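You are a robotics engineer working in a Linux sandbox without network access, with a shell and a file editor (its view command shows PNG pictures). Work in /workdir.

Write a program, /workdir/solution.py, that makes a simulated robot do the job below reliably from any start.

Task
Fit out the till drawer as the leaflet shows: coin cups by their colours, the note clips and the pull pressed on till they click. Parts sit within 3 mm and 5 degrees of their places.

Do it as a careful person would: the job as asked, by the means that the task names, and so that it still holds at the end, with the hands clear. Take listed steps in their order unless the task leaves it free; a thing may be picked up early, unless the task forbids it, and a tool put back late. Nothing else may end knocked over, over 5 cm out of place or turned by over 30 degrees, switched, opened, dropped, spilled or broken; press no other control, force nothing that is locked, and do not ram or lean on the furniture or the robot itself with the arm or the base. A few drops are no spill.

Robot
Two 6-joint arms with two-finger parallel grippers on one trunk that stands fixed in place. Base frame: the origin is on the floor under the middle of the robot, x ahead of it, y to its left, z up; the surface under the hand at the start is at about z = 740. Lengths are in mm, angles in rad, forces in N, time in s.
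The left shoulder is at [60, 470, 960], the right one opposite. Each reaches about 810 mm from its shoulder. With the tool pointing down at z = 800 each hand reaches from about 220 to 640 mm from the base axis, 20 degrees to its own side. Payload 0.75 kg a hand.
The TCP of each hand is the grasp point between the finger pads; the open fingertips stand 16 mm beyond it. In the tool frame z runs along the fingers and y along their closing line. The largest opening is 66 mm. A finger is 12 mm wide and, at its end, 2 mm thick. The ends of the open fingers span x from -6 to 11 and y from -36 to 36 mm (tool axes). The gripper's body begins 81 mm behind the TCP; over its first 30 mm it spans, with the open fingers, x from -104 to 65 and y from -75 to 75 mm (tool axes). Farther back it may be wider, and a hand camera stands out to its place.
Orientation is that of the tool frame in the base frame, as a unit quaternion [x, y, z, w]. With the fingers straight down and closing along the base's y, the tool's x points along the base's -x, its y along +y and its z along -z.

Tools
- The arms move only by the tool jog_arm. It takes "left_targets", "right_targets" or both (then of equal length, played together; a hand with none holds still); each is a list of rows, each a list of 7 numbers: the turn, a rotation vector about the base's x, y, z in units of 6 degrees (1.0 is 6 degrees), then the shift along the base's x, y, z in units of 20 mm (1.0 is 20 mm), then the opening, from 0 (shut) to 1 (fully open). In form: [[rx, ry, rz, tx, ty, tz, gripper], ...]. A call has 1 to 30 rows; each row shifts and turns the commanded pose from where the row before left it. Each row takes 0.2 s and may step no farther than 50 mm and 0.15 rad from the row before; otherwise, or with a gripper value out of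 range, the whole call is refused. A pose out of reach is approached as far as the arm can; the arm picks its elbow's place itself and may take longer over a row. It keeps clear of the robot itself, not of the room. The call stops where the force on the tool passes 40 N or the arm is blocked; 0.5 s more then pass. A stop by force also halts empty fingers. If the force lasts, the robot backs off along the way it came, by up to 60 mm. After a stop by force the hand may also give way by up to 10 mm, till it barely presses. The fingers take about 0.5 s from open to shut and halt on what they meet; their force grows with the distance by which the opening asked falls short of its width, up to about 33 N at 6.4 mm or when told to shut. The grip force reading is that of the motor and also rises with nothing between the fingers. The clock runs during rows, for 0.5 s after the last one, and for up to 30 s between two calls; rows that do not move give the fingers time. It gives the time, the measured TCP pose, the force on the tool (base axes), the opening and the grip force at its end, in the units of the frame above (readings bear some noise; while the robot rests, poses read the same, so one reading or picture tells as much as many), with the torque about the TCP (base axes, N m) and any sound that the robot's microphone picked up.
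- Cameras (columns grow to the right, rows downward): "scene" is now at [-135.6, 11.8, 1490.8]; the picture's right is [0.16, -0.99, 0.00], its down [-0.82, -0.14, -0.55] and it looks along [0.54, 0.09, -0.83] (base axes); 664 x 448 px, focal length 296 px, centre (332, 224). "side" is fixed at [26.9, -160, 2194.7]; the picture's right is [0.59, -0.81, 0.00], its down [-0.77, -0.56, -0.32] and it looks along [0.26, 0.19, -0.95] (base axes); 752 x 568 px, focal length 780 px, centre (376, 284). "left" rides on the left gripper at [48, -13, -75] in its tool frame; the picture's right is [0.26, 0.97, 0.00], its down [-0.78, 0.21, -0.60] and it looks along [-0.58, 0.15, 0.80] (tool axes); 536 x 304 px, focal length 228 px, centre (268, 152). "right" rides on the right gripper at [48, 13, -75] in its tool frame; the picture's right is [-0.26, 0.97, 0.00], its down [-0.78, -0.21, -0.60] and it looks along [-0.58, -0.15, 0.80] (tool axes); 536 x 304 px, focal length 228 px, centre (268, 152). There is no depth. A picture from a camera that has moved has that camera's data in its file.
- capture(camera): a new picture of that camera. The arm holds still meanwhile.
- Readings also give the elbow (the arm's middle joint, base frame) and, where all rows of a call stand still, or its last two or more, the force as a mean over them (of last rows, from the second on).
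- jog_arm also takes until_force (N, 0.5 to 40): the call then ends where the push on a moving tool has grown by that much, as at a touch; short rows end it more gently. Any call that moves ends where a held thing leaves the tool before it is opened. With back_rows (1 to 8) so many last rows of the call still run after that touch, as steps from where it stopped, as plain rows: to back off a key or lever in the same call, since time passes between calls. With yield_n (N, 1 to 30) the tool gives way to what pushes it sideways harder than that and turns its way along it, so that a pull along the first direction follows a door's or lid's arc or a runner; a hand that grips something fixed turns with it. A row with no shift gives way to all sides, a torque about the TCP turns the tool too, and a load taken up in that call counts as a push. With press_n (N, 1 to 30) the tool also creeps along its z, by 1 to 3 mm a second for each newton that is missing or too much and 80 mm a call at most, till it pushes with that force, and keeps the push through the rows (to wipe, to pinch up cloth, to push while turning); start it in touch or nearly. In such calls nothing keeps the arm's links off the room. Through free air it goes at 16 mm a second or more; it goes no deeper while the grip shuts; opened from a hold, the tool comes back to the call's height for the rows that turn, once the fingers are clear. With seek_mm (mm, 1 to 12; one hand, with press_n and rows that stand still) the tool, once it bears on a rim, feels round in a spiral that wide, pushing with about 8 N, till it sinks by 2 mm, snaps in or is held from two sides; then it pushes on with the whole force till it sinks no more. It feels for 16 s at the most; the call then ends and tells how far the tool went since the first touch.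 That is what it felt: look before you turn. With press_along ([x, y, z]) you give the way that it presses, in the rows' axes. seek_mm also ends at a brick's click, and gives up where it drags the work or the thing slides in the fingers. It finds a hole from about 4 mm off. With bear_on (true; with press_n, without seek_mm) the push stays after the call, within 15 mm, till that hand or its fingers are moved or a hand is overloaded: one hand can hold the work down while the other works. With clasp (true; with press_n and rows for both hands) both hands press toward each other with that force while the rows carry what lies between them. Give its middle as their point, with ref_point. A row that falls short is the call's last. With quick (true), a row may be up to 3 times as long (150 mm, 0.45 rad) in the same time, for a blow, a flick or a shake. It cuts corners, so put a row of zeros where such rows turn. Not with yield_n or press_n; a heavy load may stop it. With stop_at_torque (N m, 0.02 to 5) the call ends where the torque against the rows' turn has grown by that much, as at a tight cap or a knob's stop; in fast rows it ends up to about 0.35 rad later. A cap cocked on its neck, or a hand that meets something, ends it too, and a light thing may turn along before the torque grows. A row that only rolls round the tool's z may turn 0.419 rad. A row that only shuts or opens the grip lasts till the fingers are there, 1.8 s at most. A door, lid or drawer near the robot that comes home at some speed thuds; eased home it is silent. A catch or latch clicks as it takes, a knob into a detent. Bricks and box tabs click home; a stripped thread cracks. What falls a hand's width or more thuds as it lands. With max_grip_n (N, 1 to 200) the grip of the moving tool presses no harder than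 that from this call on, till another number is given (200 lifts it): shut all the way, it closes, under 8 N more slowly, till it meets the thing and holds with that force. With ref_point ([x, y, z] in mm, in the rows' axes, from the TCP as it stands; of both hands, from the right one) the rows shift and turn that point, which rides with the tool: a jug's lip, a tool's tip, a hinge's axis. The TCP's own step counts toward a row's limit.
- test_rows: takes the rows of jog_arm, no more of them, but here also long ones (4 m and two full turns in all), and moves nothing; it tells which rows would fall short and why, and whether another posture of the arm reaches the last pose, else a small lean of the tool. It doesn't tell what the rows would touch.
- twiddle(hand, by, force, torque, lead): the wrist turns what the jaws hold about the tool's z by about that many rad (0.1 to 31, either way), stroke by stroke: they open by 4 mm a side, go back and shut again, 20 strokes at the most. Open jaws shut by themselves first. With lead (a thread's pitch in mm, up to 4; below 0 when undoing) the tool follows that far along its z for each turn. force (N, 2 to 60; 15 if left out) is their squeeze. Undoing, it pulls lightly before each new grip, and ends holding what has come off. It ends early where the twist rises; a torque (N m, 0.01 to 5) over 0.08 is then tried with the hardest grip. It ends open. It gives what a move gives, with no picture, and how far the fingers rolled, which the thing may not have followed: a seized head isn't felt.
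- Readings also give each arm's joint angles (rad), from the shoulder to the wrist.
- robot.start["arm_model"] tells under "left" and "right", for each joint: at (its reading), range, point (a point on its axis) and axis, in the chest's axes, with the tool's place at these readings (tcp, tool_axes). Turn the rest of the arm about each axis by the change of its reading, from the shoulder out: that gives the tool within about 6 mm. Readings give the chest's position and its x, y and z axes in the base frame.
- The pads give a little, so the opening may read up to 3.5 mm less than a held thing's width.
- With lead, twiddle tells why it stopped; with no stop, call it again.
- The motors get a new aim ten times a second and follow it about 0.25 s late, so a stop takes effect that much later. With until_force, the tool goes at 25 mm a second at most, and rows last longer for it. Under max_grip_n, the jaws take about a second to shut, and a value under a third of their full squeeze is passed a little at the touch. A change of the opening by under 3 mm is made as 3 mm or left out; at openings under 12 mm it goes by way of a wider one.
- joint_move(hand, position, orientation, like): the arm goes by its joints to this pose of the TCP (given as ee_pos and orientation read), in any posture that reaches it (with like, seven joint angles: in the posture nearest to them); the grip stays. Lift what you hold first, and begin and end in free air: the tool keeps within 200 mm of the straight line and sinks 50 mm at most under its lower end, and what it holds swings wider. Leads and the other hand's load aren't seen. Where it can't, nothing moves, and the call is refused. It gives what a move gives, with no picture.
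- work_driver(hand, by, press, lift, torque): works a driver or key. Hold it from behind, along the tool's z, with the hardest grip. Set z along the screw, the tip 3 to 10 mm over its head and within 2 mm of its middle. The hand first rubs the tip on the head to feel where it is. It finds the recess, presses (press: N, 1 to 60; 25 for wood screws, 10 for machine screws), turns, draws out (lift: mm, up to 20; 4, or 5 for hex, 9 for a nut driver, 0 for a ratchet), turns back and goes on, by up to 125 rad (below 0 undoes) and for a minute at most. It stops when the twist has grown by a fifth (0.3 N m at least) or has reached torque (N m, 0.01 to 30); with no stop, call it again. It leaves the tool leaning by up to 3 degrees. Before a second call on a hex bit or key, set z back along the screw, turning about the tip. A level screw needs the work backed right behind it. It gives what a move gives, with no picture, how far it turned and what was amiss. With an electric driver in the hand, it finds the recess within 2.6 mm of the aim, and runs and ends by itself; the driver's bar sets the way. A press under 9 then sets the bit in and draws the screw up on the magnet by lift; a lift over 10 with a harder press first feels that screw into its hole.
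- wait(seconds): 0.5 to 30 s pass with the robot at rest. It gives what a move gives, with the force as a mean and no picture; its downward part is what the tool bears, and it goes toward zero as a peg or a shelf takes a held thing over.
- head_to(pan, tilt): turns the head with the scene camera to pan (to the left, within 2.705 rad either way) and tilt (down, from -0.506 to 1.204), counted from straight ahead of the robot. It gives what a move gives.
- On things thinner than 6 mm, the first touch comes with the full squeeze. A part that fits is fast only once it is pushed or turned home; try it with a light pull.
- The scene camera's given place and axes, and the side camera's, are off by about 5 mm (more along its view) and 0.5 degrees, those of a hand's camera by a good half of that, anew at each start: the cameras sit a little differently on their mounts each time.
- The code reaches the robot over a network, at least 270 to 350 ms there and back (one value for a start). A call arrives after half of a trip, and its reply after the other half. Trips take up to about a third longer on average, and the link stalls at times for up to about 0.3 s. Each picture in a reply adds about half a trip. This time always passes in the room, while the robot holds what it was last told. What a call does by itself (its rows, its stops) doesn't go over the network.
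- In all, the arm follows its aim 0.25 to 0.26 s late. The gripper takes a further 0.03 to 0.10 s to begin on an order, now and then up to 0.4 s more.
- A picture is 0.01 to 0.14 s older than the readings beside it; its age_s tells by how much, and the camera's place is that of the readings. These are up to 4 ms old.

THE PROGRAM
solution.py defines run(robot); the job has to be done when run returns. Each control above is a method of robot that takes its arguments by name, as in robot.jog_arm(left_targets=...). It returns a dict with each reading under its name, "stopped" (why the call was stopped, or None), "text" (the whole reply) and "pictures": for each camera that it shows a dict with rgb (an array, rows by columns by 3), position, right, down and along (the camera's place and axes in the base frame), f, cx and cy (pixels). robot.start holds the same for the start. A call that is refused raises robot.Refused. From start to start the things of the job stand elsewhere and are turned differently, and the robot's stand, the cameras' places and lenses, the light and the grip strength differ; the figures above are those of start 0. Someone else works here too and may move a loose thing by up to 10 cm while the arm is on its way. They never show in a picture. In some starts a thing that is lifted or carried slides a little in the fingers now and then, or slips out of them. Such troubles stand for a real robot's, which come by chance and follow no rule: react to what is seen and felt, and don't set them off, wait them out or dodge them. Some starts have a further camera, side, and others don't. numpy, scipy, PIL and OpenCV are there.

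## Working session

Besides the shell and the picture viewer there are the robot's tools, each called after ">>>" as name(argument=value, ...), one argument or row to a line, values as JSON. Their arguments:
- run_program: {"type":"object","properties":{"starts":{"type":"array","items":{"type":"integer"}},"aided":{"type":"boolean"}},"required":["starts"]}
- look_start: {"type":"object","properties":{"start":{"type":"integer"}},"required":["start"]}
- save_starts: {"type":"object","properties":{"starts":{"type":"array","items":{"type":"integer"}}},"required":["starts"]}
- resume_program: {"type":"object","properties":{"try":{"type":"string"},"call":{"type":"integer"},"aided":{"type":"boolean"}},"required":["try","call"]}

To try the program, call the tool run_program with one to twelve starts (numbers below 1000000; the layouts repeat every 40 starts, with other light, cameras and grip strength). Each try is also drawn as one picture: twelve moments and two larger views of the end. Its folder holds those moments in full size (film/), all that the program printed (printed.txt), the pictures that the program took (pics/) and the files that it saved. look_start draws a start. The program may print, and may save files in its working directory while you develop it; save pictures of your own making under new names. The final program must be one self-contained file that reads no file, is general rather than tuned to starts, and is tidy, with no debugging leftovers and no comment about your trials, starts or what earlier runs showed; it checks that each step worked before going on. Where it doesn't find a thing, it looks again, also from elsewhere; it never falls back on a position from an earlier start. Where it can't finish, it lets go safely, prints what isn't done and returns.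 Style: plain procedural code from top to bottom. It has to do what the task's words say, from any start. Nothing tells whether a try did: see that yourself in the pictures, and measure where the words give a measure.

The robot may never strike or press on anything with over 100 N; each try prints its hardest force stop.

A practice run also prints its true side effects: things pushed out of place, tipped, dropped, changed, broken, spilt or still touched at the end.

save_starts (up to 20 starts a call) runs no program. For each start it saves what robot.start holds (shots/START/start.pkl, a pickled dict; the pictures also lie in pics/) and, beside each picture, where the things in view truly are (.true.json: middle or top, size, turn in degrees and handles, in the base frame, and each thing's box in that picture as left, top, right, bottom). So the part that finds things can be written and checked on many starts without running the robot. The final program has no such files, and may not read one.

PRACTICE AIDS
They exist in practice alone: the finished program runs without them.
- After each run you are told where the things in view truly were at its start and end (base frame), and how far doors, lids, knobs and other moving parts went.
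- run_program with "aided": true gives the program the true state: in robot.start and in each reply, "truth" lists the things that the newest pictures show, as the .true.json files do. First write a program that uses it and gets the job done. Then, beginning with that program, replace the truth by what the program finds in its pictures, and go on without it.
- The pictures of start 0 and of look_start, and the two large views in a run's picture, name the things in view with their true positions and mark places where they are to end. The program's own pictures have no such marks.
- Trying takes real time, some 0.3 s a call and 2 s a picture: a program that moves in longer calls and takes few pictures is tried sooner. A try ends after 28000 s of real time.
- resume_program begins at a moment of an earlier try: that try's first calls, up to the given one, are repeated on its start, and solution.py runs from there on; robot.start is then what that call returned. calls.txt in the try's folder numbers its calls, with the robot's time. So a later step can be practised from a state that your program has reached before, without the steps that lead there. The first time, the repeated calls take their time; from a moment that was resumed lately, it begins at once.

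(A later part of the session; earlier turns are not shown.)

View /workdir/start0/pics/000_scene.png

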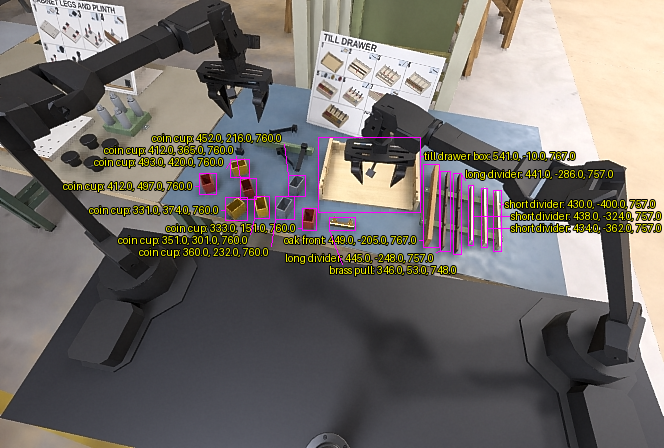

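```bash
cd /workdir; cat shots/0/pics/*scene*.true.json | python3 -c "
import json,sys
d=json.load(sys.stdin)
for t in (d if isinstance(d,list) else d.get('things',d)): print(t)
"; grep -v "crept\|finger" runs/011_start41/trace.txt | sed -n 1,140p
```

```text
{'name': 'till drawer box', 'centre': [541.0, -10.0, 767.0], 'size': [304.0, 232.0, 54.0], 'yaw': -89.0, 'tilt': 0, 'foot_top_z': [740.0, 794.0], 'box': [318, 137, 420, 212]}
{'name': 'long divider', 'centre': [445.0, -248.0, 757.0], 'size': [290.0, 6.0, 26.0], 'yaw': -5.0, 'tilt': 0, 'foot_top_z': [744.0, 770.0], 'box': [440, 171, 450, 251]}
{'name': 'long divider', 'centre': [441.0, -286.0, 757.0], 'size': [290.0, 6.0, 26.0], 'yaw': -5.0, 'tilt': 0, 'foot_top_z': [744.0, 770.0], 'box': [453, 173, 461, 254]}
{'name': 'short divider', 'centre': [438.0, -324.0, 757.0], 'size': [208.0, 6.0, 26.0], 'yaw': -5.0, 'tilt': 0, 'foot_top_z': [744.0, 770.0], 'box': [468, 185, 473, 245]}
{'name': 'short divider', 'centre': [434.0, -362.0, 757.0], 'size': [208.0, 6.0, 26.0], 'yaw': -5.0, 'tilt': 0, 'foot_top_z': [744.0, 770.0], 'box': [481, 188, 487, 247]}
{'name': 'short divider', 'centre': [430.0, -400.0, 757.0], 'size': [208.0, 6.0, 26.0], 'yaw': -5.0, 'tilt': 0, 'foot_top_z': [744.0, 770.0], 'box': [493, 190, 501, 251]}
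{'name': 'oak front', 'centre': [449.0, -205.0, 767.0], 'size': [290.0, 46.0, 12.0], 'yaw': 175.0, 'tilt': 90, 'foot_top_z': [744.0, 790.0], 'box': [423, 164, 439, 247]}
{'name': 'coin cup', 'centre': [412.0, 365.0, 760.0], 'size': [32.0, 49.0, 40.0], 'yaw': -59.0, 'tilt': 0, 'foot_top_z': [740.0, 780.0], 'box': [240, 178, 256, 199]}
{'name': 'coin cup', 'centre': [412.0, 497.0, 760.0], 'size': [32.0, 49.0, 40.0], 'yaw': 122.0, 'tilt': 0, 'foot_top_z': [740.0, 780.0], 'box': [199, 173, 216, 194]}
{'name': 'coin cup', 'centre': [333.0, 151.0, 760.0], 'size': [32.0, 49.0, 40.0], 'yaw': -86.0, 'tilt': 0, 'foot_top_z': [740.0, 780.0], 'box': [302, 208, 316, 230]}
{'name': 'coin cup', 'centre': [351.0, 301.0, 760.0], 'size': [32.0, 49.0, 40.0], 'yaw': -64.0, 'tilt': 0, 'foot_top_z': [740.0, 780.0], 'box': [254, 196, 269, 218]}
{'name': 'coin cup', 'centre': [493.0, 420.0, 760.0], 'size': [32.0, 49.0, 40.0], 'yaw': -150.0, 'tilt': 0, 'foot_top_z': [740.0, 780.0], 'box': [230, 159, 249, 177]}
{'name': 'coin cup', 'centre': [331.0, 374.0, 760.0], 'size': [32.0, 49.0, 40.0], 'yaw': 58.0, 'tilt': 0, 'foot_top_z': [740.0, 780.0], 'box': [225, 197, 247, 220]}
{'name': 'coin cup', 'centre': [360.0, 232.0, 760.0], 'size': [32.0, 49.0, 40.0], 'yaw': -104.0, 'tilt': 0, 'foot_top_z': [740.0, 780.0], 'box': [275, 196, 294, 219]}
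{'name': 'coin cup', 'centre': [452.0, 216.0, 760.0], 'size': [32.0, 49.0, 40.0], 'yaw': -107.0, 'tilt': 0, 'foot_top_z': [740.0, 780.0], 'box': [288, 175, 305, 196]}
{'name': 'brass pull', 'centre': [346.0, 53.0, 748.0], 'size': [76.0, 16.0, 30.0], 'yaw': -91.0, 'tilt': 90, 'foot_top_z': [740.0, 756.0], 'box': [329, 217, 355, 230]}
4 8   reply capture None {'taken': ''}
4 8   detect scene box 0.65 [404.  33. 740.]
4 8     fit s box  n256 s0.66 w0.59 u0 d0.1 
4 8   detect scene leaflet 0.66 [651.  25. 740.]
4 8     fit s leaflet  n29 s0.85 w0.84 u0 d1.4 
4 8   detect scene rack 0.32 [ 385. -251.  740.]
4 8   detect scene rail 0.49 [505. 372. 740.]
4 8     fit s rail  n45 s0.56 w0.54 u0 d0.3 
4 8   detect scene long divider 0.46 [ 396. -156.  757.]
4 8     fit s long divider  n73 s0.49 w0.37 u1 d4.6 
4 8     fit s long divider wider n73 s0.50 w0.42 u1 d7.1 
4 8   detect scene long divider 0.39 [ 385. -199.  758.]
4 8     fit s long divider  n74 s0.61 w0.59 u0 d1.1 
4 8   detect scene short divider 0.43 [ 354. -162.  757.]
4 8     fit s short divider  n23 s0.63 w0.58 u0 d1.0 
4 8   detect scene short divider 0.42 [ 385. -352.  757.]
4 8     fit s short divider  n45 s0.64 w0.49 u0 d1.9 
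4 8     fit s short divider wider n44 s0.64 w0.49 u0 d1.7 
4 8   detect scene short divider 0.44 [ 462. -163.  757.]
4 8     fit s short divider  n19 s0.67 w0.51 u0 d5.1 
4 8   detect scene front 0.08 [278. 417. 763.]
4 8   detect scene red cup 0.68 [314. 545. 760.]
4 8     fit s red cup  n55 s0.78 w0.75 u0 d1.8 
4 8   detect scene red cup 0.68 [317. 233. 760.]
4 8     fit s red cup  n50 s0.79 w0.78 u0 d0.7 
4 8   detect scene red cup 0.67 [357. 400. 760.]
4 8     fit s red cup  n44 s0.80 w0.79 u0 d0.8 
4 8   detect scene yellow cup 0.64 [288. 443. 760.]
4 8     fit s yellow cup  n56 s0.74 w0.72 u0 d0.9 
4 8   detect scene yellow cup 0.64 [451. 398. 760.]
4 8     fit s yellow cup  n47 s0.75 w0.72 u0 d0.6 
4 8   detect scene yellow cup 0.63 [249. 336. 760.]
4 8     fit s yellow cup  n61 s0.71 w0.69 u0 d0.3 
4 8   detect scene pull 0.51 [245.  67. 748.]
4 8     fit s pull  n69 s0.65 w0.60 u0 d0.2 
5 8   reply capture None {'taken': ''}
6 14   reply jog_arm None {"left joints allow a turn about the tool's z of": [2.793, -3.316]}
7 14   reply capture None {'taken': ''}
7 14     fit l box  n398 s0.75 w0.68 u2 d11.0 
7 14   way round box [] inf
8 17   reply jog_arm None {"left joints allow a turn about the tool's z of": [3.142, -2.793]}
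9 17   reply capture None {'taken': ''}
9 17     fit l box  n439 s0.73 w0.69 u4 d2.0 
10 19   reply jog_arm None {"left joints allow a turn about the tool's z of": [3.142, -2.967]}
11 19   reply capture None {'taken': ''}
11 19     fit l box  n407 s0.71 w0.65 u2 d0.9 
12 21   reply jog_arm None {"left joints allow a turn about the tool's z of": [3.491, -2.443]}
13 21   reply capture None {'taken': ''}
13 21     fit l box  n410 s0.70 w0.66 u2 d0.9 
14 23   reply jog_arm None {"left joints allow a turn about the tool's z of": [3.84, -2.094]}
15 23   reply capture None {'taken': ''}
15 23     fit l box  n546 s0.69 w0.64 u6 d1.6 
16 25   reply jog_arm None {"left joints allow a turn about the tool's z of": [3.665, -2.269]}
17 25   reply capture None {'taken': ''}
17 25     fit l box  n330 s0.76 w0.73 u2 d0.6 
17 25 offsets left [ 0.04  0.49 -0.09  0.65 -0.06 -2.85] [0.23 0.21 0.39 0.14 0.24 0.33]
18 25   reply capture None {'taken': ''}
19 30   reply jog_arm None {"left joints allow a turn about the tool's z of": [3.316, -2.793]}
20 34   reply jog_arm None {"right joints allow a turn about the tool's z of": [4.014, -1.92]}
21 34   reply capture None {'taken': ''}
21 34     fit r box  n344 s0.76 w0.71 u2 d6.7 
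22 37   reply jog_arm None {"right joints allow a turn about the tool's z of": [3.84, -2.094]}
23 37   reply capture None {'taken': ''}
23 37     fit r box  n432 s0.72 w0.64 u2 d1.0 
24 39   reply jog_arm None {"right joints allow a turn about the tool's z of": [4.363, -1.571]}
25 39   reply capture None {'taken': ''}
25 39     fit r box  n471 s0.69 w0.63 u3 d0.7 
26 42   reply jog_arm None {"right joints allow a turn about the tool's z of": [4.712, -1.396]}
27 42   reply capture None {'taken': ''}
27 42     fit r box  n212 s0.66 w0.59 u1 d0.3 
28 44   reply jog_arm None {"right joints allow a turn about the tool's z of": [4.538, -1.396]}
29 44   reply capture None {'taken': ''}
29 44     fit r box  n449 s0.70 w0.64 u1 d0.5 
30 46   reply jog_arm None {"right joints allow a turn about the tool's z of": [4.189, -1.745]}
31 46   reply capture None {'taken': ''}
31 46     fit r box  n390 s0.66 w0.60 u3 d1.0 
31 46 offsets right [ 0.82 -0.03  0.28 -2.42 -0.76  0.16] [0.1  0.18 0.31 0.13 0.21 0.26]
32 52   reply jog_arm None {"right joints allow a turn about the tool's z of": [2.793, -3.142]}
33 52   reply capture None {'taken': ''}
33 52     fit s box  n256 s0.67 w0.61 u0 d0.5 
33 52   detect scene front 0 None
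34 56   reply jog_arm None {"left joints allow a turn about the tool's z of": [3.665, -2.269]}
35 56   reply capture None {'taken': ''}
35 56     fit l box  n99 s0.68 w0.58 u2 d1.3 
35 56     fit l red cup  n38 s0.74 w0.71 u0 d0.3 
35 56   way round red cup [0.] 0.0
35 56     fit l red cup  n88 s0.83 w0.78 u2 d0.3 
35 56   way round red cup [16.4] 16.4
35 56     fit l yellow cup  n28 s0.67 w0.55 u1 d1.1 
35 56   way round yellow cup [-0.2] -0.2
35 56     fit l yellow cup  n158 s0.77 w0.73 u7 d1.9 
35 56   way round yellow cup [23.6] 23.6
35 56     fit l yellow cup  n168 s0.54 w0.39 u2 d1.0 
35 56     fit l yellow cup wider n168 s0.54 w0.41 u1 d1.0 
35 56   way round yellow cup [2.7] 2.7
35 56   detect left front 0 None
35 56   detect left grey cup 0.56 [327. 315. 760.]
35 56     fit l grey cup  n126 s0.59 w0.56 u0 d0.3 
35 56   detect left grey cup 0.22 [549. 384. 760.]
35 56   detect left note clip 0.66 [576. 403. 750.]
35 56     fit l note clip  n135 s0.71 w0.64 u1 d0.2 
35 56   detect left note clip 0.71 [561. 373. 750.]
35 56     fit l note clip  n97 s0.77 w0.76 u0 d0.3 
35 56   detect left note clip 0.61 [311. 380. 767.]
35 56     fit l note clip  n43 s0.70 w0.67 u1 d6.0 
35 56   detect left note clip 0.21 [304. 336. 750.]
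36 60   reply jog_arm None {"left joints allow a turn about the tool's z of": [3.316, -2.793]}
37 62   reply jog_arm None {"right joints allow a turn about the tool's z of": [2.269, -3.665]}
38 62   reply capture None {'taken': ''}
38 62     fit r box  n28 s0.40 w0.12 u0 d0.7 BAD
38 62     fit r box wider n33 s0.62 w0.51 u0 d4.0 
38 62     fit r long divider  n72 s0.45 w0.17 u1 d2.3 BAD
38 62     fit r long divider wider n70 s0.46 w0.21 u0 d3.2 BAD
38 62     fit r long divider  n99 s0.53 w0.44 u1 d1.7 
38 62     fit r long divider wider n99 s0.54 w0.44 u1 d1.6 
38 62   way round long divider [4.2] 4.2
38 62     fit r short divider  n117 s0.37 w0.35 u2 d2.6 BAD
38 62     fit r short divider wider n117 s0.38 w0.36 u1 d3.1 BAD
38 62     fit r short divider  n58 s0.40 w0.38 u6 d6.7 BAD
38 62     fit r short divider wider n31 s0.60 w0.59 u1 d4.6 
38 62   way round short divider [0.7 3.2 2.4] 0.7
38 62   detect right long divider 0.59 [ 317. -237.  757.]
38 62     fit r long divider  n76 s0.57 w0.29 u0 d3.6 BAD
38 62     fit r long divider wider n76 s0.56 w0.27 u1 d7.5 BAD
38 62   detect right short divider 0.6 [ 390. -312.  756.]
38 62     fit r short divider  n118 s0.64 w0.63 u0 d0.5 
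38 62   detect right front 0.48 [ 474. -154.  765.]
38 62     fit r front  n32 s0.54 w0.53 u0 d0.3 
38 62   detect right grey cup 0 None
38 62   detect right note clip 0.32 [ 351. -274.  750.]
39 66   reply jog_arm None {"right joints allow a turn about the tool's z of": [2.793, -3.142]}
40 69   reply jog_arm None {"left joints allow a turn about the tool's z of": [3.142, -2.793]}
41 69   reply capture None {'taken': ''}
41 69     fit l box  n151 s0.71 w0.57 u7 d5.0 
41 69     fit l red cup  n140 s0.67 w0.61 u6 d1.7 
41 69   way round red cup [8.1] 8.1
41 69     fit l red cup  n114 s0.76 w0.74 u2 d0.6 
41 69     fit l yellow cup  n130 s0.67 w0.57 u0 d0.2 
41 69     fit l yellow cup  n138 s0.44 w0.41 u0 d0.3 
41 69     fit l yellow cup wider n138 s0.48 w0.45 u0 d0.9 
```

```bash
cd /workdir; grep -v "crept\|finger\|reply" runs/011_start41/trace.txt | awk '$1>=74 && $1<=175' | cut -c1-110 | head -90
```

```text
74 123     fit r long divider  n63 s0.57 w0.43 u1 d0.6 
74 123     fit r long divider wider n63 s0.57 w0.45 u0 d1.4 
74 123   way round long divider [-0.7] 4.2
74 123     fit r long divider  n59 s0.55 w0.52 u3 d2.2 
74 123     fit r short divider  n124 s0.59 w0.40 u1 d1.6 
74 123     fit r short divider wider n124 s0.59 w0.40 u1 d2.1 
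74 123   way round short divider [-3.4 -5.  -5.5] -5.5
74 123     fit r short divider  n111 s0.63 w0.60 u1 d1.3 
74 123   way round short divider [-5.3 -3.7 -1.1] -5.3
74 123     fit r short divider  n129 s0.69 w0.56 u5 d16.0 
74 123   way round short divider [-1.7  0.5  2.2] -1.7
74 123   detect right front 0.44 [ 456. -150.  763.]
74 123     fit r front  n29 s0.59 w0.57 u0 d0.2 
74 123 STEP 0 long divider cpu 15 real 133
74 123 pick cost 0.42 ['long divider', 'right'] [np.int64(146), 13]
76 127     fit r box  n36 s0.78 w0.71 u4 d1.4 
76 127     fit r long divider  n140 s0.70 w0.68 u3 d1.6 
78 129     fit r box  n20 s0.64 w0.49 u1 d0.6 
78 129     fit r box wider n20 s0.71 w0.60 u1 d1.2 
78 129     fit r long divider  n136 s0.73 w0.72 u1 d0.7 
81 134 closed right long divider 6.0 5.0
82 136 direct [ inf 0.17]
84 140     fit r box  n200 s0.67 w0.63 u2 d1.3 
84 140     fit r long divider  n33 s0.78 w0.78 u1 d0.8 
86 142     fit r box  n146 s0.62 w0.54 u1 d0.4 
86 142     fit r long divider  n32 s0.75 w0.75 u0 d0.2 
86 142 doubt 1.87
88 147     fit l box  n379 s0.70 w0.66 u4 d0.8 
88 147     fit l long divider  n138 s0.75 w0.67 u1 d0.8 
88 147 doubt 0.59
90 149     fit l box  n379 s0.73 w0.70 u3 d1.5 
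90 149     fit l long divider  n166 s0.71 w0.68 u1 d0.4 
90 149 doubt 0.51
92 152     fit l box  n247 s0.75 w0.73 u0 d0.4 
92 152     fit l long divider  n117 s0.74 w0.69 u2 d0.4 
93 154 aim 7 2.14
94 156 aim 4 1.28
95 157 aim 3 0.65
96 158 aim 2.5 2.34
97 160 aim 2 1.43
97 160     truth before till drawer box [-0.1 -0.3 -0.1] -88.0 0
97 160     truth before long divider [-0.8  3.2 -5.5] 92.0 1
98 161 push 38.48 40.28
99 163 push 30.28 32.28
100 164 push 22.28 24.2
101 166 push 14.2 16.7
102 167 push 6.7 8.0
103 169 push -2.0 0.09
109 176     fit r box  n328 s0.71 w0.61 u1 d0.6 
109 176     fit r long divider  n127 s0.74 w0.65 u1 d0.9 
109 176 RESULT long divider True [ 0.22 -0.22 -1.74] [0.5  0.   1.15]
109 176     truth after till drawer box [-0.5 -0.2 -0.1] -88.0 0
109 176     truth after long divider [ 0.4 -0.4 -0.3] 92.0 0
109 176 STEP 1 long divider cpu 16 real 215
109 176 pick cost 0.29 ['long divider', 'right'] [np.int64(127), 13]
112 184     fit r box  n19 s0.55 w0.47 u1 d0.9 
112 184     fit r box wider n19 s0.57 w0.49 u0 d1.1 
112 184     fit r long divider  n149 s0.73 w0.73 u1 d1.0 
112 184   way round long divider [10.7] 14.9
114 186     fit r long divider  n154 s0.73 w0.72 u1 d0.5 
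117 190 closed right long divider 6.0 5.0
118 192 direct [3.51 0.15]
120 196     fit r box  n115 s0.68 w0.59 u2 d1.1 
120 196     fit r long divider  n31 s0.83 w0.83 u1 d0.9 
122 198     fit r box  n103 s0.74 w0.68 u0 d0.3 
122 198     fit r long divider  n31 s0.84 w0.84 u0 d0.4 
122 198 doubt 1.9
124 203     fit l box  n198 s0.67 w0.55 u1 d1.1 
124 203     fit l long divider  n120 s0.59 w0.55 u2 d1.2 
124 203 doubt 0.62
126 205     fit l box  n189 s0.73 w0.65 u1 d1.2 
126 205     fit l long divider  n117 s0.64 w0.60 u1 d0.4 
126 205 doubt 0.56
128 208     fit l box  n237 s0.65 w0.63 u1 d0.9 
128 208     fit l long divider  n105 s0.60 w0.56 u1 d0.3 
129 209 aim 7 1.82
130 211 aim 4 1.24
131 212 aim 3 1.17
132 213 aim 2.5 2.32
133 214 aim 2 2.0
133 214     truth before till drawer box [-0.5 -0.3 -0.1] -88.0 0
133 214     truth before long divider [ 0.4 -0.6 -0.3] 92.0 0
133 214     truth before long divider [-0.6  0.6 -7.7] 91.0 0
134 216 push 40.16 41.45
135 217 push 31.45 33.95
136 219 push 23.95 31.65
137 220 push 21.65 31.55
138 223 wiggle 1 30.85
139 225 push 20.85 30.75
140 228 wiggle 2 30.25
```

```bash
cd /workdir/dev; python3 ov.py 011 2 0.75 78r 112r 114r 124r
```

```text
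(no output)
```

View /workdir/v/m.png

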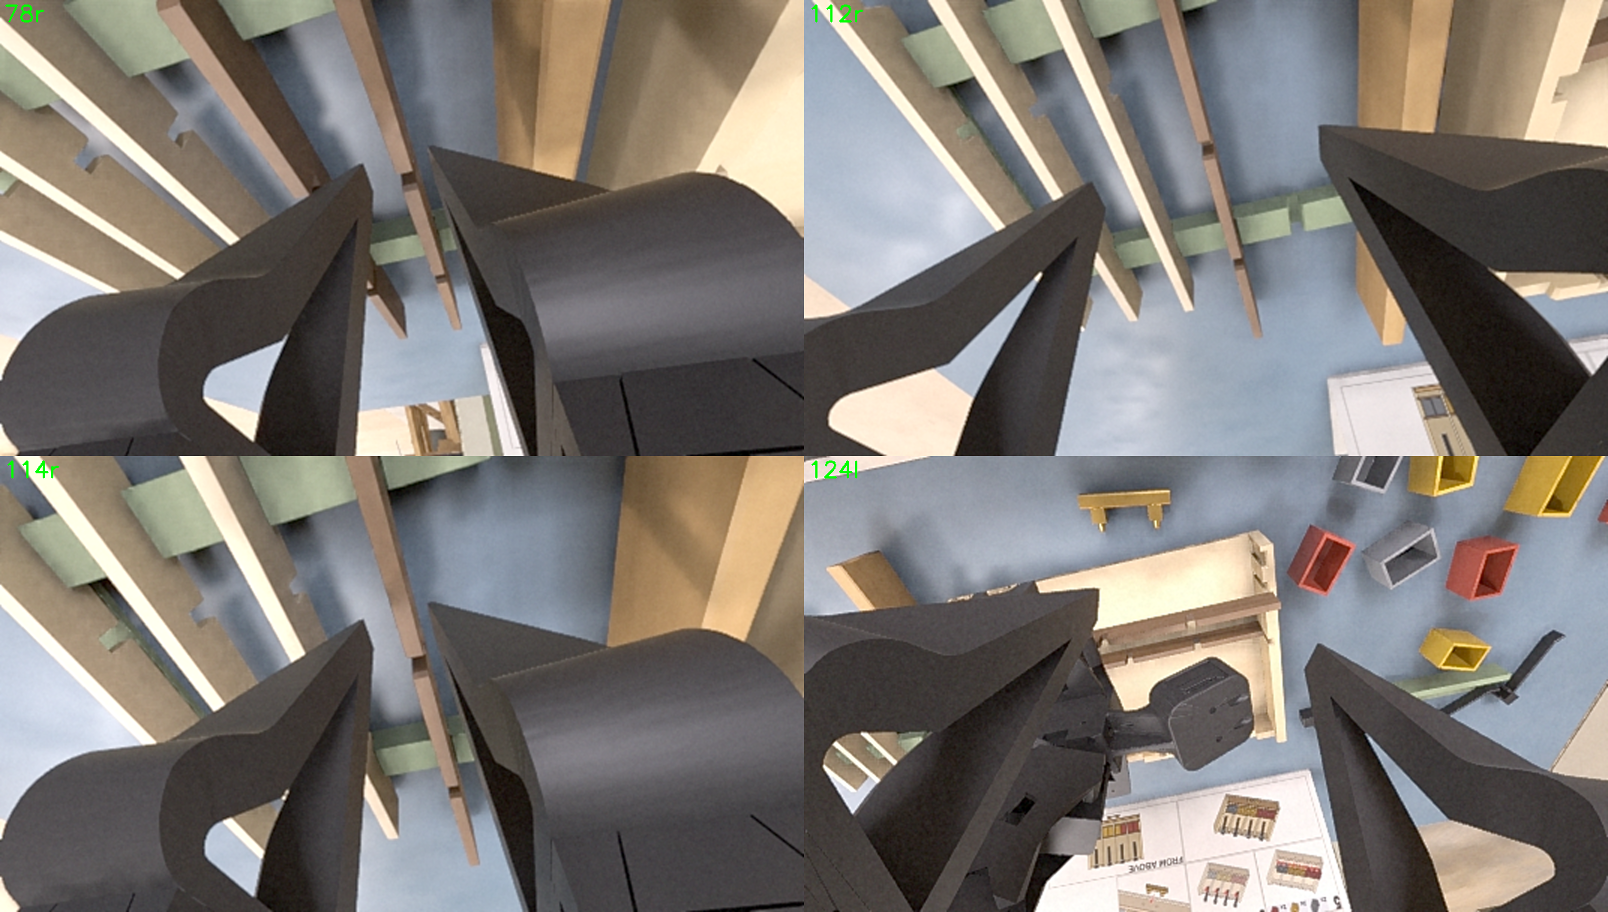

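```bash
cd /workdir; python3 -c "
import cv2,numpy as np
def c(n,x,y,w=70,h=56):
    im=cv2.imread(f'runs/011_start41/v/{n}.png')[y:y+h,x:x+w]; return cv2.resize(im,None,fx=6,fy=6,interpolation=cv2.INTER_CUBIC)
cv2.imwrite('v/m.png',np.hstack([c(78,25,75),c(78,90,55),c(114,105,75)]))
"
```

```text
(no output)
```

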